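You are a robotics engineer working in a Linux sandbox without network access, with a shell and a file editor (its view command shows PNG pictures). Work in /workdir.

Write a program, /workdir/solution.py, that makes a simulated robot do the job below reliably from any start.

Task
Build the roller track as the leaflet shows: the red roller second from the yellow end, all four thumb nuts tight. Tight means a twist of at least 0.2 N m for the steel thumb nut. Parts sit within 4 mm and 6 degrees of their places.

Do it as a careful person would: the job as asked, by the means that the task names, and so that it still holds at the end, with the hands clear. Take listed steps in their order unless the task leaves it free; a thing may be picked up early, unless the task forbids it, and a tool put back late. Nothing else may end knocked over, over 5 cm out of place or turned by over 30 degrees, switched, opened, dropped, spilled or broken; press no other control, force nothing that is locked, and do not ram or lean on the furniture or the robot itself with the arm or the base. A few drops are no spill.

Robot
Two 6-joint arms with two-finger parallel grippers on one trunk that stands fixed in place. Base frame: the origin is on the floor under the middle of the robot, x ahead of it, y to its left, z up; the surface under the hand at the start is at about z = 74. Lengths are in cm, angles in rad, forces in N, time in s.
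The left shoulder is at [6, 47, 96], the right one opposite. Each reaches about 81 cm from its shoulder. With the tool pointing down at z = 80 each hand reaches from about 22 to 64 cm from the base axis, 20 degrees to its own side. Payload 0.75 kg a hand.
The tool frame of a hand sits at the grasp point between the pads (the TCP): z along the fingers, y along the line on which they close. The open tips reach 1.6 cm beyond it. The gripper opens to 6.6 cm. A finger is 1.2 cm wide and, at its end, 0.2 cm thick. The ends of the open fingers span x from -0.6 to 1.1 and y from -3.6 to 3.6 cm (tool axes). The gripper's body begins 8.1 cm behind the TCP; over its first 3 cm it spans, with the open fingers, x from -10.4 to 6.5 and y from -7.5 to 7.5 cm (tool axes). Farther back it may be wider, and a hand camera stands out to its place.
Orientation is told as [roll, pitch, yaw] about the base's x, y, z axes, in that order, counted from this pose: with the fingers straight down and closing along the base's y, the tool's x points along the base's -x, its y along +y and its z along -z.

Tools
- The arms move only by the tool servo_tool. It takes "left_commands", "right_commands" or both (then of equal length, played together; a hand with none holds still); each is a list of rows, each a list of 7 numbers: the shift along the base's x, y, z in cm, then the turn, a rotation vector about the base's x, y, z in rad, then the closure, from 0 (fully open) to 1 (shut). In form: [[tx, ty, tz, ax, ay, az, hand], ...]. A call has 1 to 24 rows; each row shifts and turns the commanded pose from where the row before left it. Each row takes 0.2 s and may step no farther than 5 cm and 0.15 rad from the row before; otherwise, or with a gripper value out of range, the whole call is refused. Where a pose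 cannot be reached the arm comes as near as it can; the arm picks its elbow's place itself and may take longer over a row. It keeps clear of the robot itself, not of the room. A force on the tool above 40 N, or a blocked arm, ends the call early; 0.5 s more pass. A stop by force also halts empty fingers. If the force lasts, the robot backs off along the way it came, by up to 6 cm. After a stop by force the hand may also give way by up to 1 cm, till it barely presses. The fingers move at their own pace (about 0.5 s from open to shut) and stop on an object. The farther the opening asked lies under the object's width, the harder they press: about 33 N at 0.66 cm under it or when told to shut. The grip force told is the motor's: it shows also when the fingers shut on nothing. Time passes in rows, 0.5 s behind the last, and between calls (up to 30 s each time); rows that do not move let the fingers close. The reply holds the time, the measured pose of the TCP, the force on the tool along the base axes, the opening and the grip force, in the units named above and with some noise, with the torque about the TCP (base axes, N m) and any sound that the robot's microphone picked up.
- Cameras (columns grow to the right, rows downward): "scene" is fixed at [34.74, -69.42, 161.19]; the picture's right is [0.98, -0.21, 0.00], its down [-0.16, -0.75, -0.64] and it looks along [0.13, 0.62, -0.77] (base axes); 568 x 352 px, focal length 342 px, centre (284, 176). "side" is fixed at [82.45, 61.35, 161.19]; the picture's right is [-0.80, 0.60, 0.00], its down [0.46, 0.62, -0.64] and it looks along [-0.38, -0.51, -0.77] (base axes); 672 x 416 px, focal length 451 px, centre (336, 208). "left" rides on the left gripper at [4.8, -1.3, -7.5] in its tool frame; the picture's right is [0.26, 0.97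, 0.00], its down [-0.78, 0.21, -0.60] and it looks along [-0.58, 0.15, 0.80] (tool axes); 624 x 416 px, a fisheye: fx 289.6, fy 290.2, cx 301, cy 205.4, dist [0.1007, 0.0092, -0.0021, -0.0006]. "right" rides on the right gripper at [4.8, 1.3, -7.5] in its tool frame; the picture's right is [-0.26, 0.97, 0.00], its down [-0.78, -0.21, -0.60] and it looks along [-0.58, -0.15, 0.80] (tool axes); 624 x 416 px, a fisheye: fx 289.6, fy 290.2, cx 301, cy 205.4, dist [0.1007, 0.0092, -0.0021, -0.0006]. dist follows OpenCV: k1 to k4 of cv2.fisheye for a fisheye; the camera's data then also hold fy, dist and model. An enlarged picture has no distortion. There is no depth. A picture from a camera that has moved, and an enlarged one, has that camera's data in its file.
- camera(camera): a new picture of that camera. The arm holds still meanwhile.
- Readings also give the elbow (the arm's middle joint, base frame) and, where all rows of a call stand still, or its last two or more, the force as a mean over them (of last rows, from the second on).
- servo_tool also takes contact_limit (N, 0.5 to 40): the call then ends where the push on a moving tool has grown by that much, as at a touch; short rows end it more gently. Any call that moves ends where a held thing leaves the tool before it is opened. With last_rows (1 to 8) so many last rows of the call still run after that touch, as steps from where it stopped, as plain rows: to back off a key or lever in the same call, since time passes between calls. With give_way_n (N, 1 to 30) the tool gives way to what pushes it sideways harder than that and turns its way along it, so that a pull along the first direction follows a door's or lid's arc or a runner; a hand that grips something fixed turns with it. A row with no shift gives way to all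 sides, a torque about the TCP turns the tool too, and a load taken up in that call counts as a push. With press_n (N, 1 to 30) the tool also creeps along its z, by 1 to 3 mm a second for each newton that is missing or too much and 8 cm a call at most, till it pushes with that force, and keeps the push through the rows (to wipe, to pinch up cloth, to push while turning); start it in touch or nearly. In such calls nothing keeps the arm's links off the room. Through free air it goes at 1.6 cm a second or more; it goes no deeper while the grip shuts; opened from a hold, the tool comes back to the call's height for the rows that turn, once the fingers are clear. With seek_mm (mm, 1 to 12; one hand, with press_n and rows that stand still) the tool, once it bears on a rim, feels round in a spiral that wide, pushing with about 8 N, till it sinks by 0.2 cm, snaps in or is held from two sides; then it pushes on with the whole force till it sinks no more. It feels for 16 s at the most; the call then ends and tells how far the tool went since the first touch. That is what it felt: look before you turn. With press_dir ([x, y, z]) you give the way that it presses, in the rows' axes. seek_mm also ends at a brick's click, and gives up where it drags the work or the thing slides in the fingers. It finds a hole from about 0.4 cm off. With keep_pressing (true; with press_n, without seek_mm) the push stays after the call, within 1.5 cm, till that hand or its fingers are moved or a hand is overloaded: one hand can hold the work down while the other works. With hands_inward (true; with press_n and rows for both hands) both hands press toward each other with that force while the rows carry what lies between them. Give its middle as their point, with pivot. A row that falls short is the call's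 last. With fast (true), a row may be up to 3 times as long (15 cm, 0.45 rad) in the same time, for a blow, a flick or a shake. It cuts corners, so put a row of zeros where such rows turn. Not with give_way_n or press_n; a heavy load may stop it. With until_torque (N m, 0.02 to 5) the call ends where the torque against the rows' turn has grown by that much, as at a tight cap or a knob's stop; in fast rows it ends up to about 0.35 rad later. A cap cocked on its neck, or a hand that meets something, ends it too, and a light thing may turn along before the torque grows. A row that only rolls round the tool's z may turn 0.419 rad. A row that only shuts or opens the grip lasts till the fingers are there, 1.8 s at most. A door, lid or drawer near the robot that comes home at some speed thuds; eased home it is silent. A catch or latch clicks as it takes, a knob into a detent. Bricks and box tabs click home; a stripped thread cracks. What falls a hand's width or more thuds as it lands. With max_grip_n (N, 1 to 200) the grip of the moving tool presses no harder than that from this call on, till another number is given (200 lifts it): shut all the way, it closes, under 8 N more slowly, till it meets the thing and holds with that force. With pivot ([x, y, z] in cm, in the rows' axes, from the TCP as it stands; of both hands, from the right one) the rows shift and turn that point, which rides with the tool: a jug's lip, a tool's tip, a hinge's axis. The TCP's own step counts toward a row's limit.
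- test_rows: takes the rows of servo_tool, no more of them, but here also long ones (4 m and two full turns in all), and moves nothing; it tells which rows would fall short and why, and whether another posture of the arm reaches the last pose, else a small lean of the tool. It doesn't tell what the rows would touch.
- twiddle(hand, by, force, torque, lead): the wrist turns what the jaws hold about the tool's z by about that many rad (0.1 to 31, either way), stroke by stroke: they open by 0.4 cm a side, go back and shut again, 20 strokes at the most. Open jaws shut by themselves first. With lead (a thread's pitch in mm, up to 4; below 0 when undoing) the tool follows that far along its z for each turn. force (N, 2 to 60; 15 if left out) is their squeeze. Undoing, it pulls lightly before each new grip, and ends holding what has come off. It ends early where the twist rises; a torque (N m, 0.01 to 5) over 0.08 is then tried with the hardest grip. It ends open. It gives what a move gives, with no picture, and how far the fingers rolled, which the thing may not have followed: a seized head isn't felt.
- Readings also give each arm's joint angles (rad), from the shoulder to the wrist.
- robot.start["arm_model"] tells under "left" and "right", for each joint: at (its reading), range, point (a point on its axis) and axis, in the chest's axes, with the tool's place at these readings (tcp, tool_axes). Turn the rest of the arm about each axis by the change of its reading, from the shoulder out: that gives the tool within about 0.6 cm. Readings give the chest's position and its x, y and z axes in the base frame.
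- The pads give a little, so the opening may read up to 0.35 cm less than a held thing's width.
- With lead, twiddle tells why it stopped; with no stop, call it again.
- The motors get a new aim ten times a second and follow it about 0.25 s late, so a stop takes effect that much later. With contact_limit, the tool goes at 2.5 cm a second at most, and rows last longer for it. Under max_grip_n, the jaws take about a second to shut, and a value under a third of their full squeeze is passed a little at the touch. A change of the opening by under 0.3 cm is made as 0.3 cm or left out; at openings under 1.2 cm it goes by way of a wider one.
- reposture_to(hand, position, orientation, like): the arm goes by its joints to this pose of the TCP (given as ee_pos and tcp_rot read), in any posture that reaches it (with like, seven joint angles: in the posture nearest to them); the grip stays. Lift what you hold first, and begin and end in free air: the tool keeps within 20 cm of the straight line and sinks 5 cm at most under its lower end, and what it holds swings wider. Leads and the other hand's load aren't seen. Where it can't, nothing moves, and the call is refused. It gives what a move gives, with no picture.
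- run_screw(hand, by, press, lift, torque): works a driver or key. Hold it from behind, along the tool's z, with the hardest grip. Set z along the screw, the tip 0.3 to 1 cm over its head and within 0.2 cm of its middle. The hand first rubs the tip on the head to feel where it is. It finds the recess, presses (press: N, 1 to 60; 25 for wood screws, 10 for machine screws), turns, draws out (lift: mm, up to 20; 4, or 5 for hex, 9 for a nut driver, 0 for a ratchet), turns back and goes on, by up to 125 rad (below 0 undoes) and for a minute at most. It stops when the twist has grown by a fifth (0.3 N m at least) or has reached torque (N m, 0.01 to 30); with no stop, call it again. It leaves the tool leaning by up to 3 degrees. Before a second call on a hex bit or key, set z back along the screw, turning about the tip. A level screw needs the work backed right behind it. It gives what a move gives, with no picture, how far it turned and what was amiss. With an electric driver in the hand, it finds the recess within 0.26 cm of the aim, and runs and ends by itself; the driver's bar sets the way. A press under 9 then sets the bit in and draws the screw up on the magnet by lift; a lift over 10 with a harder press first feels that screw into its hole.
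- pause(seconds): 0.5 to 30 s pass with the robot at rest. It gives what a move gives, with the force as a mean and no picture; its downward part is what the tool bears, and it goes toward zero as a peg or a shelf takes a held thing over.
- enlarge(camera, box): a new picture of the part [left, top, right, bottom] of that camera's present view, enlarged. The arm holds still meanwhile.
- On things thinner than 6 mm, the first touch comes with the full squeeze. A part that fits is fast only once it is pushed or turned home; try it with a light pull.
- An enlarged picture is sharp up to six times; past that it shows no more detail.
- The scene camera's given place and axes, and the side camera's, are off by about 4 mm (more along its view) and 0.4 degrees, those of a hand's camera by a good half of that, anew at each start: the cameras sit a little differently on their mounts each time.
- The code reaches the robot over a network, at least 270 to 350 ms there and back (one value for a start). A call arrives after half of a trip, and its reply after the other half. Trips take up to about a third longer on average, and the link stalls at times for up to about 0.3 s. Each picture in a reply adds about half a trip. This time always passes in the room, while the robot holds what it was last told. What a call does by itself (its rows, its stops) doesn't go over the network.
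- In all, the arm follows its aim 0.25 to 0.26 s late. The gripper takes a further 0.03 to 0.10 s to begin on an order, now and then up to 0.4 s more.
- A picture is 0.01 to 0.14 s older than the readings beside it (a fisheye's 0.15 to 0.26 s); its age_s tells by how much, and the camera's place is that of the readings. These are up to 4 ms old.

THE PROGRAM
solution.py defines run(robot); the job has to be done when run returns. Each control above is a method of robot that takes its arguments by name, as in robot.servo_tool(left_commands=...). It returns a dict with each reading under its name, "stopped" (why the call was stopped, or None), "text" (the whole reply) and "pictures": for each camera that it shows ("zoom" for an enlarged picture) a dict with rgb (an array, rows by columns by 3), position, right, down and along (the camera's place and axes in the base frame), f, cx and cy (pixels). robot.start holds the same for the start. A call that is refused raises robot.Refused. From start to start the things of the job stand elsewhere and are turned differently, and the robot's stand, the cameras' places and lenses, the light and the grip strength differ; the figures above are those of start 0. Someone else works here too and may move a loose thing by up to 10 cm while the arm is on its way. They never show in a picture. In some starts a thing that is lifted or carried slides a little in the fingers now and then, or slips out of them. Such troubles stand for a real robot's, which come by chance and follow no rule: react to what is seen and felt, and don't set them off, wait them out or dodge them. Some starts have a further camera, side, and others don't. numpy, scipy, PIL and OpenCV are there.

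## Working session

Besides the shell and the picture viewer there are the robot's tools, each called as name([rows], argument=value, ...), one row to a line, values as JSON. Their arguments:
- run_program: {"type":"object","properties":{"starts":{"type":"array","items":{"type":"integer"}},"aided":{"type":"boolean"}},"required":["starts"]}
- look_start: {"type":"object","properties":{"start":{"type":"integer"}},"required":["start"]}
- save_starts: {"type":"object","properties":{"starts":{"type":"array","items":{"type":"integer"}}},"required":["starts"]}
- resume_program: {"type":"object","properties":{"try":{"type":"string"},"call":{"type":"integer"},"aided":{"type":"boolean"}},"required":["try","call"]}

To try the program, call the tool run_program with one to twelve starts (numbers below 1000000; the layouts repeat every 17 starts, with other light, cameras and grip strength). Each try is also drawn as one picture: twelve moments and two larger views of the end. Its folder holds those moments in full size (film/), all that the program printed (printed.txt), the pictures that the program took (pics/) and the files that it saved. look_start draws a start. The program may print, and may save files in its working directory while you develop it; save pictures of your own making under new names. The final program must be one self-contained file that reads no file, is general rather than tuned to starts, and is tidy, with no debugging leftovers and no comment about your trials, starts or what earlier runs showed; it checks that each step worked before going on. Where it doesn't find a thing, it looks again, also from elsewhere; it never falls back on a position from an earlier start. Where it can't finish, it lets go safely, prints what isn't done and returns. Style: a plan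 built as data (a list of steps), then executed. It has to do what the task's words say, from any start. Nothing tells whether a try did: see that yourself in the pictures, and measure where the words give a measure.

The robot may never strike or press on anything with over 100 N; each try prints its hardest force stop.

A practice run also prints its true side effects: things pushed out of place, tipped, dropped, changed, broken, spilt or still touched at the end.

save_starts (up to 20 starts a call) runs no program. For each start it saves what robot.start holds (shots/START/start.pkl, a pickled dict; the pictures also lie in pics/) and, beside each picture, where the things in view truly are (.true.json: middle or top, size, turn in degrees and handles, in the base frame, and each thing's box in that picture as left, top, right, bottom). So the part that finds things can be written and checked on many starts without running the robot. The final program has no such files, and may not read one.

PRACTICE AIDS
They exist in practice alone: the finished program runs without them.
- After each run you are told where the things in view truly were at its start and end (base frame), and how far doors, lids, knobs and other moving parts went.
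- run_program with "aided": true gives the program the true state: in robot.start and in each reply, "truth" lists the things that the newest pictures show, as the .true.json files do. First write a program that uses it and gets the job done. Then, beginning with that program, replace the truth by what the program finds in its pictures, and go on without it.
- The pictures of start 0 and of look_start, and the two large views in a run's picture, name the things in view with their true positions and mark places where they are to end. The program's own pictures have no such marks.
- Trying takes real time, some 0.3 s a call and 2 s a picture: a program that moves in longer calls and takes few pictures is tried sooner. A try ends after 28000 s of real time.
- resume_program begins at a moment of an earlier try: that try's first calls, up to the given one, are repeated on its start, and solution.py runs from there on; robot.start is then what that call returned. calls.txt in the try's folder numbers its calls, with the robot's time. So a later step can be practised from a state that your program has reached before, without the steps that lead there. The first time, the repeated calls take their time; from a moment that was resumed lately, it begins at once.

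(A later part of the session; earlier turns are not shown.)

```bash
cd /workdir/dev; cat src/d_arm*
```

```text
# ---------------------------------------------------------------- arms

SHOULDER = {hand: np.array([6.0, 47.0 * SIDE[hand], 96.0]) for hand in HANDS}
UPPER_ARM, FOREARM, HAND_LENGTH = np.array([5.955, 0, 30.0]), 30.0, 19.97
JOINT_LOW = np.array([-1.7, -1.7, 0.48, -1.5, 0.35, -2.9])
JOINT_HIGH = np.array([1.7, 1.18, 3.0, 1.5, 2.15, 2.9])
# How far the command of each joint must lead before friction lets the joint follow.
SLACK = np.array([0.002, 0.014, 0.006, 0.003, 0.004, 0.003])
DOWN = np.diag([-1.0, 1.0, -1.0])


class Trouble(Exception):
    """A step did not work out."""


def forward(hand, joints):
    """The tool's pose at these joint angles."""
    spin, placed = -SIDE[hand] * Z, pose(SHOULDER[hand])
    links = (0 * Z, UPPER_ARM, FOREARM * Z, 0 * Z, 0 * Z, HAND_LENGTH * Z)
    for axis, angle, link in zip((spin, Y, Y, spin, Y, spin), joints, links):
        turn = rotation(axis * angle)
        placed = placed @ pose(turn @ link, turn)
    return placed


def backward(hand, tool):
    """The joint angles, elbow up, for a pose of the tool; out of reach, those of the stretched arm."""
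    wrist = tool[:3, 3] - HAND_LENGTH * tool[:3, 2] - SHOULDER[hand]
    upper, far = np.linalg.norm(UPPER_ARM), np.linalg.norm(wrist)
    waist, slope = np.arctan2(wrist[1], wrist[0]), np.arccos(wrist[2] / far)
    shoulder = slope - np.arccos(min(1, (upper ** 2 + far ** 2 - FOREARM ** 2) / (2 * upper * far)))
    forearm = slope + np.arccos(min(1, (FOREARM ** 2 + far ** 2 - upper ** 2) / (2 * FOREARM * far)))
    shoulder -= np.arctan2(UPPER_ARM[0], UPPER_ARM[2])
    rest = (rotation(waist * Z) @ rotation(forearm * Y)).T @ tool[:3, :3]
    spin = -SIDE[hand]
    return np.array([spin * waist, shoulder, forearm - shoulder, spin * np.arctan2(rest[1, 2], rest[0, 2]),
                     np.arccos(np.clip(rest[2, 2], -1, 1)), spin * np.arctan2(rest[2, 1], -rest[2, 0])])


def within_reach(hand, tool):
    """The pose, drawn in toward the shoulder if the arm would be stretched."""
    wrist = tool[:3, 3] - HAND_LENGTH * tool[:3, 2] - SHOULDER[hand]
    excess = np.linalg.norm(wrist[:2]) - np.sqrt(59.7 ** 2 - wrist[2] ** 2)
    return shifted(tool, -max(excess, 0) * unit(wrist * (1, 1, 0)))


def leaned(hand, tool):
    """The pose, with the hand leaning back toward the shoulder as far as the arm's length asks."""
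    axis = np.cross(unit((tool[:3, 3] - SHOULDER[hand]) * (1, 1, 0)), Z)
    for lean in np.arange(0, 0.9, 0.03):
        result = pose(tool[:3, 3], rotation(axis * lean) @ tool[:3, :3])
        if np.linalg.norm(result[:3, 3] - HAND_LENGTH * result[:3, 2] - SHOULDER[hand]) < 58.5:
            break
    return within_reach(hand, result)


def upright_tool(position, yaw=0.0, pitch=0.0):
    return pose(position, rotation(yaw * Z) @ rotation(pitch * Y) @ DOWN)


def read_tool(reply, hand):
    return pose(reply[hand + "_ee_pos"], Rotation.from_euler("xyz", reply[hand + "_tcp_rot"]).as_matrix() @ DOWN)


def eased(count):
    """The shares of a way after each row, for a move of about so many rows that begins and ends gently."""
    lengths = np.ones(int(np.ceil(count))) if count < 1.3 else np.r_[0.4, np.ones(int(np.ceil(count - 0.7))), 0.35]
    return np.cumsum(lengths) / max(lengths.sum(), 1)


class Calibration:
    """A Kalman filter over the frame's place and each arm's errors: joint zeros, stand and camera mount."""

    ARM = {"left": slice(0, 18), "right": slice(18, 36)}
    FRAME = slice(36, 39)

    def __init__(self, start):
        self.nominal_mount = {hand: inverse(read_tool(start, hand)) @ Picture(start["pictures"][hand]).camera
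                              for hand in HANDS}
        self.state = np.zeros(39)
        sizes = np.r_[0.04, 0.008, 0.008, 0.07, 0.04, 0.06, [0.25] * 3, [0.003] * 3, [0.2] * 3, [0.004] * 3]
        self.covariance = np.diag(np.r_[sizes, sizes, 1, 1, 0.03] ** 2)
        for hand in HANDS:
            # The errors of the joints turn the hand, but leave its fingertips within some millimetres.
            joints = backward(hand, read_tool(start, hand))
            self.correct(self.slopes(lambda: self.tool(hand, joints))[:3], np.zeros(3), np.eye(3) / 0.9 ** 2)

    def stand(self, hand):
        shoulder = pose(SHOULDER[hand])
        return shoulder @ from_twist(self.state[self.ARM[hand]][6:12]) @ inverse(shoulder)

    def tool(self, hand, joints):
        """Where the tool truly is when the joints read so."""
        return self.stand(hand) @ forward(hand, joints + self.state[self.ARM[hand]][:6])

    def joints(self, hand, tool):
        return backward(hand, inverse(self.stand(hand)) @ tool) - self.state[self.ARM[hand]][:6]

    def mount(self, hand):
        return self.nominal_mount[hand] @ from_twist(self.state[self.ARM[hand]][12:])

    def camera(self, hand, joints):
        return self.tool(hand, joints) @ self.mount(hand)

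    def frame(self):
        return flat(*self.state[self.FRAME])

    def put_frame(self, placed, shift, turn):
        self.state[self.FRAME] = *placed[:2, 3], heading(placed)
        self.covariance[self.FRAME] = self.covariance[:, self.FRAME] = 0
        self.loosen_frame(shift, turn)

    def loosen_frame(self, shift, turn):
        self.covariance[self.FRAME, self.FRAME] += np.diag([shift, shift, turn]) ** 2

    def slopes(self, locate):
        """How a pose that follows from the state moves with it, in the pose's own axes."""
        back, result = inverse(locate()), np.zeros((6, len(self.state)))
        for index in range(len(self.state)):
            self.state[index] += 1e-5
            change = back @ locate()
            self.state[index] -= 1e-5
            result[:, index] = np.r_[change[:3, 3], change[2, 1], change[0, 2], change[1, 0]] / 1e-5
        return result

    def looseness(self, locate):
        slopes = self.slopes(locate)
        return slopes @ self.covariance @ slopes.T

    def correct(self, slopes, surprise, information):
        shared = self.covariance @ slopes.T
        gain = shared @ information @ np.linalg.inv(np.eye(len(surprise)) + slopes @ shared @ information)
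        self.state += gain @ surprise
        self.covariance -= gain @ shared.T
        self.covariance = (self.covariance + self.covariance.T) / 2

    def observe(self, locate, fit):
        """Takes in a fit of the body whose pose in the camera's axes `locate` predicts."""
        unmodelled = spread(0.035, 0.002, inverse(fit.placed))
        information = fit.information @ np.linalg.inv(np.eye(6) + unmodelled @ fit.information)
        state, covariance = self.state.copy(), self.covariance.copy()
        for _ in range(3):
            slopes = self.slopes(locate)
            surprise = to_twist(inverse(locate()) @ fit.placed) + slopes @ (self.state - state)
            self.state, self.covariance = state.copy(), covariance.copy()
            self.correct(slopes, surprise, information)


class Arm:
    """One arm: its readings, its commanded joint angles, and how far these lead the readings against friction."""

    def __init__(self, rig, hand):
        self.rig, self.hand = rig, hand
        self.command, self.lead = self.joints, np.zeros(6)
        self.closure = 0.0

    @property
    def joints(self):
        return backward(self.hand, read_tool(self.rig.reply, self.hand))

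    @property
    def tool(self):
        return self.rig.calibration.tool(self.hand, self.joints)

    @property
    def opening(self):
        return self.rig.reply[self.hand + "_grip_width"]

    def line(self, start, goal, step):
        """Joint angles, row by row, along a straight line."""
        length, turn = np.linalg.norm(np.reshape(to_twist(inverse(start) @ goal), (2, 3)), axis=1)
        return [self.rig.calibration.joints(self.hand, between(start, goal, share))
                for share in eased(max(length / step, turn / 0.1))]

    def arc(self, start, goal, step, lever, bulge=0.0):
        """Poses, row by row, along an arc round the shoulder; what the hand holds stays level."""
        ends = [self.rig.calibration.joints(self.hand, tool) for tool in (start, goal)]
        turn = goal[:3, :3] @ start[:3, :3].T
        yaw = np.arctan2(turn[1, 0] - turn[0, 1], turn[0, 0] + turn[1, 1])
        by_joints = -SIDE[self.hand] * (ends[1] - ends[0]) @ (1, 0, 0, 0, 0, -1)
        yaw = by_joints + wrapped(yaw - by_joints)
        tilt = rotation_vector(rotation(-yaw * Z) @ turn)
        first, last = (np.array([np.hypot(x, y), np.arctan2(y, x), z])
                       for x, y, z in (start[:3, 3] - SHOULDER[self.hand], goal[:3, 3] - SHOULDER[self.hand]))
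        length = np.linalg.norm(np.abs(last - first) * (1, max(first[0], last[0]), 1) + 2.5 * abs(bulge) * X)
        tools = []
        for share in eased(max(length, np.linalg.norm(tilt + yaw * Z) * lever) / step):
            radius, bearing, height = first + share * (last - first) + bulge * np.sin(np.pi * share) * X
            tool = pose(SHOULDER[self.hand] + (radius * np.cos(bearing), radius * np.sin(bearing), height),
                        rotation(share * yaw * Z) @ rotation(share * tilt) @ start[:3, :3])
            tools.append(within_reach(self.hand, tool))
        return tools

    def through(self, tools):
        return [self.rig.calibration.joints(self.hand, within_reach(self.hand, tool)) for tool in tools]

    def route(self, goal, height, step=4.0):
        """Joint angles that lead up to a safe height, across, and down to a pose."""
        start = self.tool
        up, over = (within_reach(self.hand, shifted(tool, max(height - tool[2, 3], 0) * Z)) for tool in (start, goal))
        return self.line(start, up, 2.5) + self.through(self.arc(up, over, step, step / 0.135)) + self.line(over, goal, 2.5)

    def commands(self, path):
        """The joint angles with their leads, from the present ones on, that bring the arm along a path."""
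        result, before, lead = [self.joints + self.lead], self.joints, np.clip(self.lead, -SLACK, SLACK)
        for joints in path:
            moves = np.abs(joints - before) > (0.0003, 0.0006, 0.001, 0.0012, 0.0015, 0.0015)
            lead = np.where(moves, np.sign(joints - before) * SLACK, lead)
            before = np.where(moves, joints, before)
            result.append(before + lead)
        return result

    def rows(self, commands):
        poses, rows = [forward(self.hand, self.command + joints - commands[0]) for joints in commands], []
        for before, after in zip(poses, poses[1:]):
            row = np.r_[after[:3, 3] - before[:3, 3], rotation_vector(after[:3, :3] @ before[:3, :3].T)]
            parts = int(max(np.linalg.norm(row[:3]) / 4.9, np.linalg.norm(row[3:]) / 0.148)) + 1
            rows += [[*(row / parts).tolist(), self.closure]] * parts
        return rows

    def still(self, count=1):
        return [[0.0] * 6 + [self.closure]] * count

    def follow(self, path, touching=False):
        self.rig.play({self: self.commands(path)}, touching)

    def move(self, goal, step=2.0, touching=False):
        self.follow(self.line(self.tool, goal, step), touching)

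    def settle(self, goal, tolerance, lever=4.0, tries=4):
        """Moves on until the fingertips, and what lies a lever's length from them, are level with a pose."""
        for _ in range(tries):
            tool = self.tool
            turn = rotation_vector(tool[:3, :3] @ goal[:3, :3].T)
            if np.linalg.norm(np.r_[(tool - goal)[:3, 3] * (1, 1, 0.5), lever * turn * (0.3, 0.3, 1)]) < tolerance:
                break
            self.move(goal)

    def order_opening(self, opening):
        """The fingers go to this opening with the next move."""
        self.closure = float(np.clip(1 - opening / FULL_OPENING, 0, 1))

    def open_to(self, opening):
        self.order_opening(opening)
        self.rig.play({self: [self.joints + self.lead]}, touching=True)

    def relax(self):
        """Takes the lead out of the command, so that friction alone holds the joints where they are."""
        self.rig.play({self: [self.joints + self.lead, self.joints]})

    def fix_command(self):
        """Commands the present pose afresh, so that it is known exactly. The hand must be in free air."""
        tool = forward(self.hand, self.command)
        self.rig.call("reposture_to", hand=self.hand, position=tool[:3, 3].tolist(),
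                      orientation=Rotation.from_matrix(tool[:3, :3] @ DOWN).as_euler("xyz").tolist(),
                      like=list(self.rig.reply[self.hand + "_joint angles"]))

    def roll(self, angle, step=0.4, rest=0, **stop):
        """Sets the fingers as ordered, then turns the wrist alone to an angle that grows clockwise."""
        turn = angle + SIDE[self.hand] * self.command[5]
        count = int(abs(turn) / step) + 1
        row = [0.0, 0.0, 0.0, *(forward(self.hand, self.command)[:3, 2] * turn / count).tolist(), self.closure]
        rows = self.still() + [row] * count + self.still(rest)
        stopped = self.rig.call("servo_tool", **{self.hand + "_commands": rows}, **stop)["stopped"]
        self.command[5], self.lead[5] = -SIDE[self.hand] * angle, 0
        if stopped:
            self.command, self.lead = self.joints, np.zeros(6)
        return stopped

    def look(self):
        """A picture of the hand's camera, with its true place."""
        picture = Picture(self.rig.call("camera", camera=self.hand)["pictures"][self.hand])
        picture.mask_fingers(self.rig.calibration.mount(self.hand), self.opening, 0.03)
        picture.hand, picture.joints, picture.fits = self.hand, self.joints, []
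        return picture


class Rig:
    """The robot with both arms."""

    def __init__(self, robot):
        self.robot, self.reply = robot, robot.start
        self.calibration = Calibration(robot.start)
        self.arms = {hand: Arm(self, hand) for hand in HANDS}

    def call(self, tool, **arguments):
        try:
            reply = getattr(self.robot, tool)(**arguments)
        except self.robot.Refused as refusal:
            raise Trouble(f"a call was refused: {refusal}") from refusal
        if "left_ee_pos" in reply:
            self.reply = reply
        return reply

    def play(self, commands, touching=False):
        """Plays commanded joint angles on one arm or both. In touch, what the arm lags is kept as its strain."""
        rows = {arm: arm.rows(joints) for arm, joints in commands.items()}
        count = max(1, *map(len, rows.values()))
        rows = {arm.hand + "_commands": own + arm.still(count - len(own)) for arm, own in rows.items()}
        for first in range(0, count, 24):
            stopped = self.call("servo_tool", **{key: own[first:first + 24] for key, own in rows.items()})["stopped"]
            if stopped:
                for arm in commands:
                    arm.command, arm.lead = arm.joints, np.zeros(6)
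                raise Trouble(f"a move was stopped: {stopped}")
        for arm, joints in commands.items():
            arm.command, arm.lead = arm.command + joints[-1] - joints[0], joints[-1] - arm.joints
            if not touching:
                arm.lead = np.clip(arm.lead, -SLACK, SLACK)
```

```bash
cd /workdir/dev; cat src/e_bench.py src/e_overview.py
```

```text
# ---------------------------------------------------------------- the table and what lies on it

CELL, CORNER, GRID = 0.25, np.array([14.0, -72.0]), (260, 576)
CLEARANCE = 1.8
CELL_PLACES = np.stack(np.meshgrid(*[np.arange(count) * CELL for count in GRID], indexing="ij"), axis=-1) + CORNER


@dataclass(eq=False)
class Part:
    kind: Kind
    seat: np.ndarray            # its place in the frame's axes
    placed: np.ndarray = None   # where it lies, once it has been found
    held: np.ndarray = None     # its pose in the tool's axes, while it is in a hand
    holder: Arm = None          # the arm that last took it
    taken: np.ndarray = None    # the tool's pose when it did
    opening: float = None       # what the opening read then
    mounted: bool = False
    tight: bool = False


def misplacement(kind, placed, wanted):
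    """How far a part lies from a place, and by what angle; turns that leave it as it is do not count."""
    axes = (0, 2) if kind.round_about is None else (kind.round_about,)
    return np.linalg.norm((placed - wanted)[:3, 3]), \
        max(np.linalg.norm(np.cross(placed[:3, axis], wanted[:3, axis])) for axis in axes)


def cell_values(grid, points):
    cells = np.clip(np.round((points[..., :2] - CORNER) / CELL).astype(int), 0, np.subtract(GRID, 1))
    return grid[cells[..., 0], cells[..., 1]]


def footprint(placed, length, width):
    corners = np.array([(1, 1, 0), (1, -1, 0), (-1, -1, 0), (-1, 1, 0)]) * (length / 2, width / 2, 0)
    return carry(placed, corners)[:, :2]


def paint(grid, corners, value):
    cells = np.round((corners - CORNER)[:, ::-1] / CELL * 16).astype(np.int32)
    cv2.fillConvexPoly(grid, cv2.convexHull(cells), value, shift=4)


def distances(taken):
    return cv2.distanceTransform((taken == 0).astype(np.uint8), cv2.DIST_L2, 5) * CELL


def grown(mask, margin):
    return distances(mask) <= margin


def hand_points(opening):
    """Points on the underside of the fingers and of the gripper's body, in the tool's axes."""
    rise, along, out = (axis.ravel() for axis in np.meshgrid(np.linspace(0, 6.5, 14), np.linspace(-1, 1, 5), (0, 1)))
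    finger = np.stack([0.28 + along * (0.6 + 0.28 * rise), opening / 2 + out * (0.2 + 0.37 * rise), FINGERTIP - rise], 1)
    body = np.stack(np.meshgrid(np.arange(-10.5, 7, 0.7), np.arange(-7.7, 8, 0.7), -7.3), axis=-1).reshape(-1, 3)
    return np.concatenate([finger, finger * (1, -1, 1), body])


@dataclass
class Hold:
    """A way to carry a part: the tool's poses where it takes the part and where it leaves it."""
    cost: float
    hand: str
    take: np.ndarray
    leave: np.ndarray


class Bench:
    """What is known of the table: its extent, what stands fixed on it, the frame and the parts."""

    def __init__(self, calibration):
        self.calibration = calibration
        self.parts = [Part(kind, seat) for kind, seats in LEAFLET.items() for seat in seats]
        self.table = np.zeros(GRID, np.uint8)
        self.ground = np.full(GRID, TABLE, np.float32)
        self.lane = np.zeros(GRID, np.uint8)
        self.way = None

    def lying(self, but=None):
        return [part for part in self.parts if part is not but and part.held is None and part.placed is not None]

    def loose(self, kind):
        return [part for part in self.parts if part.kind is kind and not part.mounted]

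    def map_ground(self, bare, dark):
        """Notes what is neither bare table, nor the frame, nor a part: the roller rests and the leaflet."""
        movable, near = np.zeros(GRID, np.uint8), np.zeros(GRID, np.uint8)
        paint(movable, footprint(self.calibration.frame(), 2 * FRAME_LENGTH, 2 * FRAME_OUTER), 1)
        for part in self.lying():
            on_rest = part.kind.round_about == 0 and not part.mounted and np.mean(cell_values(
                dark, carry(part.placed, np.array([(x, y, 0) for x in (-3, 0, 3) for y in (-2.3, 2.3)])))) > 0.4
            paint(near if on_rest else movable, footprint(self.place_of(part), *part.kind.size[:2]), 1)
        rests = cv2.morphologyEx(((dark | near) & ~grown(movable, 0.3)).astype(np.uint8), cv2.MORPH_OPEN, np.ones((13, 13)))
        taken = (~bare & ~grown(movable, 2.5) | grown(rests, 0.2)).astype(np.uint8)
        taken = cv2.morphologyEx(taken, cv2.MORPH_OPEN, np.ones((5, 5))) > 0
        leaning = np.where(grown(rests, 4) | grown(movable, 4), 0, 1.7 * (CELL_PLACES[..., 0] - 64))
        self.ground = (TABLE + (taken | (self.table == 0)) * np.maximum(leaning, 0.7)).astype(np.float32)

    def seat_of(self, part):
        """Where a part rests on the frame; a nut that has not been screwed down rests on top of the thread."""
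        return shifted(self.calibration.frame() @ part.seat, (part.kind is NUT and not part.tight) * THREAD * Z)

    def place_of(self, part):
        return self.seat_of(part) if part.mounted else part.placed

    def heights(self, without=None):
        """How high things stand on each cell."""
        frame, grid = self.calibration.frame(), np.full(GRID, TABLE, np.float32)
        blocks = [(TABLE + WALL_TOP, footprint(frame @ pose(side * STUD_Y * Y), 34, 2.3)) for side in (-1, 1)]
        blocks += [(TABLE + PIN_TOP, footprint(frame @ pose((x, y, 0)), 1, 1))
                   for x in (-BAR_X, BAR_X) for y in (-PIN_Y, PIN_Y)]
        blocks += [(TABLE + BAR_TOP, footprint(frame @ pose(x * X), 2.4, 15)) for x in (-BAR_X, BAR_X)]
        blocks += [(TABLE + STUD_TOP, footprint(frame @ pose((x, y, 0)), 0.9, 0.9))
                   for x in (-STUD_X, STUD_X) for y in (-STUD_Y, STUD_Y)]
        for part in self.lying(without):
            placed, (length, width, height) = self.place_of(part), part.kind.size
            tiers = ((0.1, 0.95, 0.85), (0.35, 0.65, 0.85), (0.5, 0.3, 0.85), (0.12, 0.25, 1)) \
                if part.kind.round_about == 0 else ((0.5, 1, 1),)
            blocks += [(placed[2, 3] + up * height, footprint(placed, long * length, wide * width))
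                       for up, wide, long in tiers]
        for height, corners in sorted(blocks, key=lambda block: block[0]):
            paint(grid, corners, height)
        return np.maximum(grid, self.ground * self.table)

    def tool_cost(self, hand, tool, heights, points):
        """How awkward a pose is for an arm; infinite if it, or the way down to it, is out of reach."""
        joints = np.array([self.calibration.joints(hand, shifted(tool, rise * Z)) for rise in (0, 4)])
        if np.any(joints < JOINT_LOW) or np.any(joints > JOINT_HIGH):
            return np.inf
        points = carry(tool, points)
        overlap = max(0.0, np.max(cell_values(heights, points) - points[:, 2]))
        return 2 * max(0.0, 0.75 - joints[:, 2].min()) + 0.05 * joints[0, 5] ** 2 + 3 * overlap

    def best_tool(self, hand, kind, placed, grip, heights, points):
        """The least awkward pose of the tool, with its cost, that has this grip on a part that lies so."""
        tools = [(placed @ spin @ grip, lean) for spin, lean in kind.spins()]
        return min(((self.tool_cost(hand, tool, heights, points) + 4 * lean ** 2, tool) for tool, lean in tools),
                   key=lambda option: option[0])

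    def hold(self, hand, part, start, target, mounting=False):
        """The best way for a hand to carry a part from one place to another; None if there is none."""
        kind, best, heights = part.kind, None, self.heights(part)
        points = hand_points(kind.size[1] + 1.2), hand_points(kind.size[1] + 0.4)
        steps = 0 if mounting and kind is NUT else 3 if mounting else 5
        for tilt in sorted(np.arange(-steps, steps + 1) * 0.12, key=abs):
            cost, tools = 6 * tilt ** 2, []
            for placed, finger_points in zip((start, target), points):
                if cost < (best.cost if best else 8):
                    extra, tool = self.best_tool(hand, kind, kind.upright(placed), kind.grip(tilt), heights, finger_points)
                    cost, tools = cost + extra, tools + [tool]
            if cost < (best.cost if best else 8):
                best = Hold(cost, hand, *tools)
        return best

    def best_hold(self, part, start, target, mounting=False):
        holds = [self.hold(hand, part, start, target, mounting) for hand in HANDS]
        return min(filter(None, holds), key=lambda hold: hold.cost, default=None)

    def turning_hold(self, part, yaw, angle):
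        """The best way to lift a part that lies tipped, and to lay it down turned toward upright."""
        kind, heights, options = part.kind, self.heights(part), []
        points = hand_points(np.ptp(kind.hull() @ rotation(np.multiply(angle, kind.tip_axis))[1]) + 1.0)
        spots = [part.placed] + [spot for hand in HANDS for spot in self.spots(part, (hand,), 50, False)[6:]]
        turns = np.arange(12) * np.pi / 6
        for hand, turn in itertools.product(HANDS, turns if angle == np.pi else [0]):
            placed = pose(part.placed[:3, 3], rotation(turn * Z) @ part.placed[:3, :3])
            for spin, tilt in itertools.product((0, np.pi), (-0.8, -0.65, -0.5, 0, 0.5, 0.65, 0.8) if kind is NUT else [0]):
                take = flat(*placed[:2, 3], yaw + turn + spin, placed[2, 3]) @ kind.grip(tilt)
                take = shifted(take, 0.25 * (kind is NUT) * placed[:3, 2])
                take = shifted(take, max(0, TABLE + 0.25 - carry(take, FINGERTIP_CORNERS)[:, 2].min()) * Z)
                options.append((self.tool_cost(hand, take, heights, points) + (abs(tilt) - 0.65) ** 2, hand, take, placed))
        holds = []
        for cost, hand, take, placed in sorted(options, key=lambda option: option[0])[:16]:
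            for spot, turn, by in itertools.product(spots, turns + yaw, (1.35 if kind is NUT else 1.0, 0)):
                laid = kind.tipped(*spot[:2, 3], turn, max(angle - by, 0))
                leave, hull = laid @ inverse(placed) @ take, carry(laid, kind.hull() * 1.3)
                # If it cannot be turned as it lies, it is first laid with its tip axis toward the shoulder.
                askew = np.cross(laid[:3, :3] @ kind.tip_axis, unit(laid[:3, 3] - SHOULDER[hand]))[2]
                price = cost + (by == 0) * (3 + 2 * abs(askew)) + 0.02 * np.linalg.norm((leave - take)[:2, 3]) \
                    + 0.01 * kind.size[0] * abs(wrapped(turn - yaw))
                if price < min((hold.cost for hold in holds), default=9) and cell_values(heights, hull).max() < TABLE + 0.1:
                    holds.append(Hold(price + self.tool_cost(hand, leave, heights, points), hand, take, leave))
        return min((hold for hold in holds if hold.cost < 9), key=lambda hold: hold.cost, default=None)

    def low_way(self, arm, part, goal):
        """Poses along the lowest arc on which a held part clears all things, and would not fall off the table."""
        points = np.r_[hand_points(arm.opening), carry(part.held, part.kind.hull())]
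        heights = cv2.dilate(self.heights(), cv2.getStructuringElement(cv2.MORPH_ELLIPSE, (15, 15)))
        inland, lever, ways = distances(self.table == 0), max(14, np.abs(points[:, 0]).max()), []
        for bulge in (0, -4, 4, -8, 8, -13, 13):
            tools = [arm.tool] + arm.arc(arm.tool, goal, 2.0, lever, bulge)
            needed = np.array([tool[2, 3] + CLEARANCE + np.max(cell_values(heights, moved) - moved[:, 2])
                               for tool in tools for moved in [carry(tool, points)]])
            rows = np.arange(len(tools))
            levels = np.max(needed - 2.0 * np.maximum(np.abs(rows[:, None] - rows) - 1, 0), axis=1)
            tools = [shifted(tool, (level - tool[2, 3]) * Z) for tool, level in zip(tools, levels)]
            places = np.array([(tool @ part.held)[:3, 3] for tool in tools])
            cramped = np.maximum(0, 24 - np.linalg.norm(places[:, :2] - SHOULDER[arm.hand][:2], axis=1))
            ways.append((np.sum(places[:, 2] - TABLE + 2 * np.maximum(0, 9 - cell_values(inland, places)) + 20 * cramped)
                         + 3 * np.sum(cell_values(heights, places) - TABLE), tools))
        return min(ways, key=lambda way: way[0])[1]

    def in_lane(self, part, placed):
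        points = carry(placed, np.linspace(-0.5, 0.5, 20)[:, None] * (part.kind.size[0] - part.kind.size[1]) * X)
        return cell_values(distances(self.lane), points).min() < part.kind.size[1] / 2 + 1.0

    def spots(self, part, hands, reach, off_lane):
        """Free places for a part, the best first, that lie within the reach of these hands."""
        length, width, height = part.kind.size
        room = distances(np.maximum(self.heights(part), self.ground) > TABLE + 0.1)
        lane_room = distances(self.lane) if off_lane else np.full(GRID, 99.0)
        x, y, yaw = (axis.ravel() for axis in np.meshgrid(np.arange(24, 60, 1.5), np.arange(-60, 61, 1.5),
                                                          np.arange(12 if length > width else 1) * np.pi / 12))
        middles = np.stack([x, y], axis=1)
        along = np.linspace(-0.5, 0.5, int(length))[:, None] * (length - width)
        points = middles[:, None] + along * np.stack([np.cos(yaw), np.sin(yaw)], axis=1)[:, None]
        gaps = cell_values(room, points) - width / 2
        pinched = np.abs(along[:, 0]) < part.kind.offset + 2.5
        spans = np.array([np.linalg.norm(middles - SHOULDER[hand][:2], axis=1) for hand in hands])
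        usable = (gaps.min(axis=1) > 1.0) & (gaps[:, pinched].min(axis=1) > 1.6) & (spans.max(axis=0) < reach) \
            & (spans.min(axis=0) > 24) & (cell_values(lane_room, points).min(axis=1) > width / 2 + 2.3)
        cost = 0.02 * np.linalg.norm(middles - part.placed[:2, 3], axis=1) + 0.3 * np.maximum(spans.max(axis=0) - 54, 0) \
            - 0.5 * np.minimum(gaps.min(axis=1), 2.5) - 0.5 * np.minimum(gaps[:, pinched].min(axis=1), 3.5) \
            - 0.08 * np.minimum(cell_values(distances(self.table == 0), middles), 12)
        order = [index for index in np.argsort(np.where(usable, cost, np.inf))[:40] if usable[index]]
        return [flat(x[index], y[index], yaw[index], TABLE + height / 2) for index in order[:6] + order[6::6]]

    def plan_drag(self):
        """Finds where upright hands reach all four studs, and a way there that passes the roller rests."""
        start = self.calibration.frame()
        fixed = ((self.ground > TABLE) & (distances(self.table == 0) > 1.5) | ~grown(self.table, 3)).astype(np.uint8)
        room, overhang = distances(fixed), distances(self.table)
        corners = np.c_[footprint(np.eye(4), 2 * FRAME_LENGTH, 2 * FRAME_OUTER), np.zeros(4)]
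        rim = np.linspace(corners, np.roll(corners, 1, axis=0), 40).reshape(-1, 3)
        needed = min(0.9, cell_values(room, carry(start, rim)).min() - 0.2)
        square = np.pi / 2 * np.sign(heading(start))
        options = []
        for x, y, yaw in itertools.product(np.arange(31, 43, 0.5), np.arange(-8, 9), np.linspace(-0.18, 0.18, 7)):
            place = flat(x, y, square + yaw)
            studs = carry(place, corners * (STUD_X / FRAME_LENGTH, STUD_Y / FRAME_OUTER, 0))[:, None, :2]
            span = np.linalg.norm(studs - [SHOULDER[hand][:2] for hand in HANDS], axis=2).min(axis=1).max()
            gap = cell_values(room, carry(place, rim)).min()
            if gap > needed:
                options.append((max(span - 55, 0) ** 2 + 0.05 * (y - 0.5) ** 2 + 40 * yaw ** 2 - min(gap, 4) / 2
                                + 3 * cell_values(overhang, carry(place, corners * 1.1)).max(), place))
        for _, place in sorted(options, key=lambda option: option[0]):
            for share in (0, 0.4, 0.7, 1):
                via = shifted(start, share * (place[0, 3] - start[0, 3]) * X)
                way = [between(*ends, part) for ends in ((start, via), (via, place)) for part in np.linspace(0, 1, 12)]
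                if min(cell_values(room, carry(placed, rim)).min() for placed in way) > min(needed, 0.8):
                    self.lane[:] = 0
                    for placed in way:
                        paint(self.lane, carry(placed, corners)[:, :2], 1)
                    self.way = [start, via, place] if share else [start, place]
                    return
        raise Trouble("there is no room to draw the frame nearer")

    def frame_is_near(self):
        return self.way is not None and np.linalg.norm((self.calibration.frame() - self.way[-1])[:2, 3]) < 2.0 \
            and not self.lane.any()

    def target(self, part):
        """Where a part belongs once the frame has been drawn nearer."""
        return (self.way[-1] if self.lane.any() else self.calibration.frame()) @ part.seat

    def ready_cost(self, part, placed):
        """How awkward it is to mount a part straight from a place; infinite if it lies in the frame's way."""
        hold = None if self.in_lane(part, placed) else self.best_hold(part, placed, self.target(part), mounting=True)
        return hold.cost if hold else np.inf

    def next_spot(self, part):
        """Where to lay a part that is not ready: a place to mount it from, or else one where both hands reach."""
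        mounter = self.best_hold(part, self.target(part), self.target(part), mounting=True)
        if mounter is None:
            raise Trouble(f"the place of the {part.kind.name} is out of reach")

        def taking_cost(placed):
            hold = self.hold(mounter.hand, part, placed, placed)
            return hold.cost if hold else np.inf

        options, now = [], taking_cost(part.placed)
        for hands, reach, off_lane in ((("left",), 57, True), (("right",), 57, True), (HANDS, 58, True),
                                       (HANDS, 58, False), (HANDS, 66, False)):
            for spot in self.spots(part, hands, reach, off_lane):
                first = self.best_hold(part, part.placed, spot)
                if first:
                    relay = taking_cost(spot)
                    onward = min(self.ready_cost(part, spot), 2.0 + relay if relay < now - 1.0 else np.inf)
                    options.append((first.cost + onward, spot))
        return min(options, key=lambda option: option[0], default=(np.inf, None))


# ---------------------------------------------------------------- finding things

# Blueness and greenness: of the table under white light, and of each colour counted from the table's.
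TABLE_TONE = np.array([-0.3, 0.06])
TONES = {"table": (0, 0), "grey": (0.29, -0.05), "red": (-0.53, -0.42), "yellow": (-0.66, 0.31), "blue": (0.92, -0.12)}


def box(length, width, x=0.0, y=0.0):
    return lambda along, across: (np.abs(along - x) < length / 2) & (np.abs(np.abs(across) - y) < width / 2)


def band(length, width, inner, outer):
    """The strip round a bar with round ends, between two distances from it."""
    def inside(along, across):
        gap = np.hypot(np.maximum(np.abs(along) - (length - width) / 2, 0), across) - width / 2
        return (gap > inner) & (gap < outer)
    return inside


def match_template(layers, span, yaws, stride=1):
    """For each cell, the best sum over the layers of their mean under their pattern, and the yaw that gives it."""
    offsets = np.arange(-int(span / CELL / stride), int(span / CELL / stride) + 1) * CELL * stride
    x, y = np.meshgrid(offsets, offsets, indexing="ij")
    scores = []
    for yaw in yaws:
        axes = x * np.cos(yaw) + y * np.sin(yaw), y * np.cos(yaw) - x * np.sin(yaw)
        scores.append(sum(cv2.filter2D(layer[::stride, ::stride], -1, np.float32(inside(*axes) / inside(*axes).sum()),
                                       borderType=cv2.BORDER_CONSTANT) for layer, inside in layers))
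    return np.max(scores, axis=0), yaws[np.argmax(scores, axis=0)]


class View:
    """A picture, sorted by colour and laid flat over the table's cells."""

    def __init__(self, picture, camera):
        self.picture, self.camera, self.layouts = picture, camera, {}
        red, green, blue = np.moveaxis(np.log(picture.rgb + 4), -1, 0)
        tones, table = np.stack([blue - red, green - (red + blue) / 2], axis=-1), TABLE_TONE
        rows, columns, weights = self.layout(TABLE)
        middle = (weights > 0) & (np.abs(CELL_PLACES - (45, 0)) < (18, 52)).all(axis=-1)
        samples = tones[rows[middle], columns[middle]]
        for radius in (0.22, 0.1, 0.06):
            table = np.median(np.r_[[table], samples[np.linalg.norm(samples - table, axis=1) < radius]], axis=0)
        gaps = np.stack([np.linalg.norm((tones - table - tone) * (1, 1.5), axis=-1) for tone in TONES.values()])
        self.masks = {name: (gaps.argmin(axis=0) == index) & (gaps[index] < (0.12 if name == "table" else 0.45))
                      for index, name in enumerate(TONES)}
        bare = np.float32(self.masks["table"] & (picture.blind == 0)) + 1e-4
        brightness = green - cv2.blur(green * bare, (71, 71)) / cv2.blur(bare, (71, 71))
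        self.masks["light"] = self.masks["grey"] & (brightness > -0.3)
        self.masks["dark"] = self.masks["grey"] & (brightness < -0.18)

    def layout(self, height):
        """The pixel of each cell at a height, and how well the cell is seen."""
        if height not in self.layouts:
            points = carry(inverse(self.camera), np.dstack([CELL_PLACES, np.full(GRID, height)]))
            pixels = self.picture.project(points)
            steepness = (self.camera[2, 3] - height) / np.linalg.norm(points, axis=-1)
            columns, rows = np.moveaxis(np.clip(pixels.round(), 0, self.picture.size - 1).astype(np.int16), -1, 0)
            self.layouts = {height: (rows, columns, np.float32(self.picture.shows(pixels) * steepness ** 10))}
        return self.layouts[height]

    def flat(self, colour, height):
        rows, columns, weights = self.layout(height)
        return self.masks[colour][rows, columns] * weights, weights

    def frame_guess(self):
        """The likeliest place of the frame in this one picture, and its score."""
        def evidence(colour, height):
            shown, weights = self.flat(colour, TABLE + height)
            return np.float32(2 * (shown > 0) - 1.0) * (weights > 0.01)

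        layers = [(2 * evidence("grey", WALL_TOP), box(2 * FRAME_LENGTH, 2.3, y=STUD_Y)),
                  (evidence("yellow", BAR_TOP), box(2.4, 2 * FRAME_INNER, BAR_X)),
                  (evidence("grey", BAR_TOP), box(2.4, 2 * FRAME_INNER, -BAR_X)),
                  (evidence("table", 0) * 2, box(24, 8))]
        scores, yaws = match_template(layers, 20, np.arange(72) * np.pi / 36, 3)
        best = np.unravel_index(scores.argmax(), scores.shape)
        return scores[best] / 6, flat(*CELL_PLACES[::3, ::3][best], yaws[best])


class Overview:
    """Several views taken together."""

    def __init__(self, views):
        self.views = views

    def share(self, colour, height):
        """For each cell at a height, the share of the views that show this colour there."""
        shown, weights = np.sum([view.flat(colour, height) for view in self.views], axis=0)
        return shown / (weights + 1e-6)

    def bare(self):
        """The cells where any view shows the table itself, and the whole extent of the table."""
        bare = np.any([view.flat("table", TABLE)[0] > 0.002 for view in self.views], axis=0)
        sure = cv2.morphologyEx(np.uint8(self.share("table", TABLE) > 0.5), cv2.MORPH_OPEN, np.ones((9, 9)))
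        labels, extent = cv2.connectedComponents(sure)[1], np.zeros(GRID, np.uint8)
        areas = np.bincount(labels[np.abs(CELL_PLACES[..., 1]) < 45]) * CELL ** 2
        ahead = np.isin(labels, np.flatnonzero(areas > 200)) & (labels > 0)
        if not ahead.any():
            raise Trouble("the table is not seen")
        paint(extent, CELL_PLACES[ahead], 1)
        return bare, extent

    def candidates(self, kind):
        """For each cell, how well a part of this kind with its middle there suits the colours, and its yaw."""
        length, width, height = kind.size
        if kind.round_about == 0:
            core = self.share(kind.colour, TABLE + 2.4)
            layers = [(core, box(12.6, 2.0)), (-core, band(13.2, 3, 0.4, 1.2))]
        else:
            core, table = (self.share(colour, TABLE + height) for colour in (kind.colour, "table"))
            layers = [(core, band(length, width, -2, -0.2)), (table - 1, band(length, width, 0.5, 1.2))]
        count = 1 if kind is NUT else 2 * round(length) + 12
        return match_template(layers, length / 2 + 1.5, np.arange(count) * np.pi / count)
```

```bash
cd /workdir/dev; cat src/f_watch.py
```

```text
# ---------------------------------------------------------------- looking

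EMPTY_HEIGHT = 86.5
FRAME_SEEN = 0.52
# Poses of the left hand (x, y, z, pitch) from which it sees its half of the table; the right hand's are mirrored.
OUTER_VIEWS = ((30, 44, 104, 0.35), (40, 44, 104, 0.1), (52, 44, 102, -0.05))
INNER_VIEWS = ((44, 13, 101, -0.2), (36, 12, 103, 0.05), (30, 12, 104, 0.3))
# Poses from the frame's middle (x, y, z, yaw) that show the errors of the wrist.
FRAME_VIEWS = ((-8, 18, 16, -1.57), (-6, 8, 16, 1.3))


class Watcher:
    """Keeps the calibration and the bench up to date from the pictures of the hand cameras."""

    def __init__(self, robot):
        self.rig = Rig(robot)
        self.calibration = self.rig.calibration
        self.bench = Bench(self.calibration)
        self.calibrated = False

    def camera(self, picture):
        return self.calibration.camera(picture.hand, picture.joints)

    def obstacles(self, picture, but):
        """The shapes that may hide something, with their poses in the camera's axes."""
        view, hand_view = inverse(self.camera(picture)), inverse(self.calibration.mount(picture.hand))
        return [(part.kind.shape, view @ self.bench.place_of(part)) for part in self.bench.lying(but)] \
            + [(part.kind.shape, hand_view @ part.held) for part in self.bench.parts if part.held is not None]

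    def see_frame(self, picture, least=60):
        """Fits the frame, with the bars on it, and corrects the calibration by it.

        Gives the share of its edges that showed, or None if too little of it is in view.
        """
        def locate():
            return inverse(self.camera(picture)) @ self.calibration.frame()

        shape = frame_shape()
        for part in self.bench.parts:
            if part.mounted and part.kind.round_about is None:
                shape.include(part.kind.shape, part.seat)
        obstacles, guess = self.obstacles(picture, None), locate()
        if len(Outline(picture, shape, guess, obstacles).points) < least:
            return None
        looseness = self.calibration.looseness(locate) + spread(0.06, 0.004, inverse(guess))
        fit = search_shape(picture, shape, guess, looseness, obstacles)
        if fit.count and fit.quality < 0.7:
            fit = max(fit, search_shape(picture, shape, fit.placed, looseness, obstacles), key=lambda each: each.quality)
        report("  frame", picture.hand, "q %.2f n %d" % (fit.quality, fit.count), to_twist(inverse(guess) @ fit.placed) * (10, 10, 10, 1e3, 1e3, 1e3))
        picture.fits.append((shape, fit.placed, obstacles))
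        if fit.quality >= FRAME_SEEN and fit.count >= 0.8 * least:
            self.calibration.observe(locate, fit)
        return fit.quality

    def check_frame(self, picture):
        """Tells whether the picture confirms the frame's place; raises Trouble if it speaks against it."""
        quality = self.see_frame(picture)
        if quality is not None and quality < 0.3:
            raise Trouble("the frame is not where it was")
        return quality is not None and quality >= FRAME_SEEN

    def see_part(self, picture, part, guess, least=0.5, shift=0.5, rise=0.12):
        """Where a part lies that is thought to be near a pose; None if it is not seen there."""
        kind, camera = part.kind, self.camera(picture)
        guess = inverse(camera) @ guess
        looseness = spread((shift, shift, 0.3 if kind.round_about == 0 else rise),
                           (0.008, 0.008, 0.001 if kind is NUT else 0.05))
        obstacles = self.obstacles(picture, part) + [(frame_shape(), inverse(camera) @ self.calibration.frame())]
        fit = search_shape(picture, kind.shape, guess, looseness, obstacles)
        report("  part", kind.name, "q %.2f n %d" % (fit.quality, fit.count), to_twist(inverse(guess) @ fit.placed) * (10, 10, 10, 1e3, 1e3, 1e3))
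        picture.fits.append((kind.shape, fit.placed, obstacles))
        return kind.upright(camera @ fit.placed) if fit.quality >= least and fit.count >= 30 else None

    @staticmethod
    def holes_shown(picture, kind, placed):
        """The share of the rims of a part's holes that show where they belong; the pose is in the camera's axes."""
        holes = Shape()
        holes.edges = kind.shape.edges[kind.shape.holes]
        outline = Outline(picture, holes, placed, ())
        if len(outline.points) < 8:
            return float(kind.round_about == 0)
        offsets, found = outline.match(2)
        return np.mean(found & (np.abs(offsets) < 1.5))

    def stands_upright(self, picture, kind, placed):
        share = self.holes_shown(picture, kind, inverse(self.camera(picture)) @ placed)
        report("  holes %.2f" % share)
        return share > 0.7

    def look_round(self, hand, place):
        """Pictures of a place from several sides."""
        arm, pictures = self.rig.arms[hand], []
        self.park(self.rig.arms[OTHER[hand]])
        outward = np.arctan2(*(place - SHOULDER[hand])[1::-1])
        for yaw in outward + np.array([-2.4, -0.8, 0.8, 2.4]):
            tool = upright_tool(place + (0, 0, 0), yaw)
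            tool = shifted(tool, 3 * tool[:3, 0])
            pictures.append(self.look_from(arm, shifted(tool, self.clear_rise(tool, 5.5) * Z), 0))
        return pictures

    def clear_rise(self, tool, least):
        """How high above a pose the wide open hand clears all things."""
        points = carry(tool, hand_points(FULL_OPENING + 1))
        return max(least, np.max(cell_values(self.bench.heights(), points) - points[:, 2]) + 1.0)

    def examine(self, part, hand):
        """Finds out how a part lies; gives its yaw and the angle by which it is tipped."""
        pictures = self.look_round(hand, part.placed[:3, 3])
        return self.judge(part, pictures)

    def judge(self, part, pictures):
        kind, views = part.kind, [inverse(self.camera(picture)) for picture in pictures]
        options = []
        for angle in kind.tip_angles:
            yaws = np.arange(12) * np.pi / 6 if kind is NUT and 0 < angle < np.pi else [heading(part.placed)]
            for yaw, (picture, view) in itertools.product(yaws, zip(pictures, views)):
                guess = kind.tipped(*part.placed[:2, 3], yaw, angle)
                level = inverse(guess) @ flat(*guess[:2, 3], yaw, guess[2, 3])
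                looseness = spread((0.6, 0.6, 0.12), (0.01, 0.01, 0.2 if len(yaws) > 1 else 0.03), level)
                fit = search_shape(picture, kind.shape, view @ guess, looseness, draws=800, tries=2)
                options.append((fit.quality, angle, inverse(view) @ fit.placed))
        scored = []
        for _, angle, placed in sorted(options, key=lambda option: -option[0])[:30]:
            fits = [fit_shape(picture, kind.shape, view @ placed, spread(0.1, 0.03), (3, 2, 1.5))
                    for picture, view in zip(pictures, views)]
            holes = max(self.holes_shown(picture, kind, fit.placed) for picture, fit in zip(pictures, fits))
            scored.append((np.mean([fit.quality for fit in fits]) - 0.4 * (angle == 0) * (1 - holes), angle, placed))
        quality, angle, placed = max(scored, key=lambda option: option[0])
        report("  examine", kind.name, ["%.2f" % max([q for q, b, _ in scored if a == b], default=0) for a in kind.tip_angles])
        if quality < 0.4:
            raise Trouble(f"the {kind.name} is not where it was")
        yaw = heading(placed @ pose(axes=rotation(np.multiply(-angle, kind.tip_axis))))
        part.placed = kind.tipped(*placed[:2, 3], yaw, angle)
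        return yaw, angle

    def see_held(self, picture, part):
        """Fits the part in the hand, and notes how it sits there."""
        kind, mount = part.kind, self.calibration.mount(picture.hand)
        guess, fit = inverse(mount) @ part.held, None
        for shifts, turns in (((0.3, 0.1, 0.25), (0.01, 0.06, 0.02)), ((1.0, 0.1, 0.5), (0.02, 0.25, 0.03))):
            if fit is None or fit.quality < 0.65:
                other = search_shape(picture, kind.shape, guess, spread(shifts, turns, inverse(part.held)))
                fit = other if fit is None or other.quality > fit.quality + 0.1 else fit
        report("  held", kind.name, "q %.2f n %d" % (fit.quality, fit.count), to_twist(mount @ fit.placed @ inverse(part.held)) * (10, 10, 10, 1e3, 1e3, 1e3), (mount @ fit.placed)[:3, 3])
        picture.fits.append((kind.shape, fit.placed, ()))
        if fit.quality < 0.45 or fit.count < 15:
            raise Trouble(f"the {kind.name} is not seen in the hand")
        part.held = mount @ fit.placed

    def park(self, arm):
        rest = upright_tool((30, 44 * SIDE[arm.hand], 102))
        if (arm.tool[1, 3] * SIDE[arm.hand] < 41) or arm.tool[2, 3] < 98 or arm.tool[0, 3] > 35:
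            arm.follow(arm.route(rest, EMPTY_HEIGHT, 4.8))

    def look_from(self, arm, tool, height=90):
        arm.order_opening(FULL_OPENING)
        arm.follow(arm.route(leaned(arm.hand, tool), max(height, EMPTY_HEIGHT), 4.8))
        return arm.look()

    def find_frame(self, pictures):
        """Follows the frame in these pictures, or else searches each of them for it."""
        def shown(picture):
            placed = inverse(self.camera(picture)) @ self.calibration.frame()
            return len(Outline(picture, frame_shape(), placed, ()).points)

        def seen(picture):
            return (self.see_frame(picture, 200) or 0) >= FRAME_SEEN

        first = None
        if self.calibrated:
            self.calibration.loosen_frame(0.2, 0.01)
            first = next(filter(seen, sorted(pictures, key=shown, reverse=True)[:2]), None)
        if first is None:
            guesses = [(*View(picture, self.camera(picture)).frame_guess(), picture) for picture in pictures]
            for score, placed, picture in sorted(guesses, key=lambda guess: -guess[0])[:4]:
                report("  guess", picture.hand, "%.2f" % score, placed[:2, 3], round(np.degrees(heading(placed))))
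                self.calibration.put_frame(placed, 1.5, 0.04)
                if seen(picture):
                    first = picture
                    break
            else:
                raise Trouble("the frame is not found")
        for picture in sorted(pictures, key=shown, reverse=True):
            if picture is not first:
                self.see_frame(picture, 200)

    def find_parts(self, overview, kind, free, pictures, trust):
        """Gives each loose part of a kind a place where one is seen; the leftmost goes to the leftmost seat.

        Colours alone count where they score above `trust`, since a part that has fallen may lie in any way.
        """
        def see(part, guess, least):
            return self.see_part(max(pictures, key=lambda picture: self.clearness(picture, kind, guess)), part, guess, least)

        parts = sorted(self.bench.loose(kind), key=lambda part: self.bench.seat_of(part)[1, 3])
        (length, width, height), places, doubtful = kind.size, [], []
        scores, yaws = overview.candidates(kind) if parts else (None, None)
        for _ in range(len(parts) + 8):
            if len(places) == len(parts):
                break
            best = np.unravel_index(np.argmax(scores * free), GRID)
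            guess = flat(*CELL_PLACES[best], yaws[best], TABLE + (1.9 if kind.round_about == 0 else height / 2))
            report("  candidate", kind.name, "%.2f" % scores[best], guess[:2, 3])
            placed = see(parts[0], guess, max(0.5, 1.27 - scores[best]))
            if placed is None:
                doubtful += [guess] * int(scores[best] > trust)
                paint(scores, footprint(guess, 1.3 * length, width + 1), 0)
            else:
                places.append(placed)
                paint(scores, footprint(placed, 1.3 * length + 1, width + 1.6), 0)
                paint(free, footprint(placed, length + 1, width + 1.6), 0)
        for part in list(parts):
            if len(places) < len(parts):
                part.placed = see(part, self.bench.seat_of(part), 0.55)
                parts = [other for other in parts if other.placed is None]
        for part, placed in zip(parts, sorted((places + doubtful)[:len(parts)], key=lambda placed: placed[1, 3])):
            part.placed = placed

    def clearness(self, picture, kind, placed):
        in_camera = inverse(self.camera(picture)) @ placed
        rim = carry(in_camera, np.c_[footprint(np.eye(4), *kind.size[:2]), np.zeros(4)])
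        shown = picture.shows(picture.project(np.linspace(rim[:2], rim[2:], 9)), 8)
        return shown.mean() ** 2 / np.linalg.norm(in_camera[:3, 3])

    def take_stock(self, pictures, trust):
        overview = Overview([View(picture, self.camera(picture)) for picture in pictures])
        bare, self.bench.table = overview.bare()
        free = self.bench.table.copy()
        paint(free, footprint(self.calibration.frame(), 2 * FRAME_LENGTH + 1.5, 2 * FRAME_OUTER + 1.5), 0)
        for part in self.bench.parts:
            if not part.mounted:
                part.placed = None
        for kind in (RAIL, END_STOP, RED_ROLLER, PLAIN_ROLLER, ENTRY_BLOCK, NUT):
            self.find_parts(overview, kind, free, pictures, trust)
        self.bench.map_ground(bare, overview.share("dark", TABLE + 0.7) > 0.5)

    def survey(self):
        """Looks over the whole table with both hands, and again from other places while anything is missing."""
        pictures = []
        for arm in self.rig.arms.values():
            arm.fix_command()
        for shift, trust in ((0, 0.88), (5, 0.55)):
            for hand, arm in self.rig.arms.items():
                self.park(self.rig.arms[OTHER[hand]])
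                pictures += [self.look_from(arm, upright_tool((x + shift / 2, (y + shift) * SIDE[hand], z - shift),
                                                              (shift / 10 - 0.26) * SIDE[hand], pitch))
                             for x, y, z, pitch in (OUTER_VIEWS + INNER_VIEWS)[::int(SIDE[hand])]]
            self.find_frame(pictures[-12:])
            if not self.calibrated:
                for picture in self.frame_views(FRAME_VIEWS):
                    self.see_frame(picture)
                self.calibrated = True
            self.take_stock(pictures, trust)
            missing = [part.kind.name for part in self.bench.parts if part.placed is None]
            if not missing:
                return
        raise Trouble("not found: " + ", ".join(missing))

    def frame_views(self, views):
        for hand, arm in reversed(self.rig.arms.items()):
            self.park(self.rig.arms[OTHER[hand]])
            for x, y, z, yaw in views:
                place = self.calibration.frame()[:3, 3] + (x, y * SIDE[hand], z)
                yield self.look_from(arm, upright_tool(place, yaw * SIDE[hand]))
```

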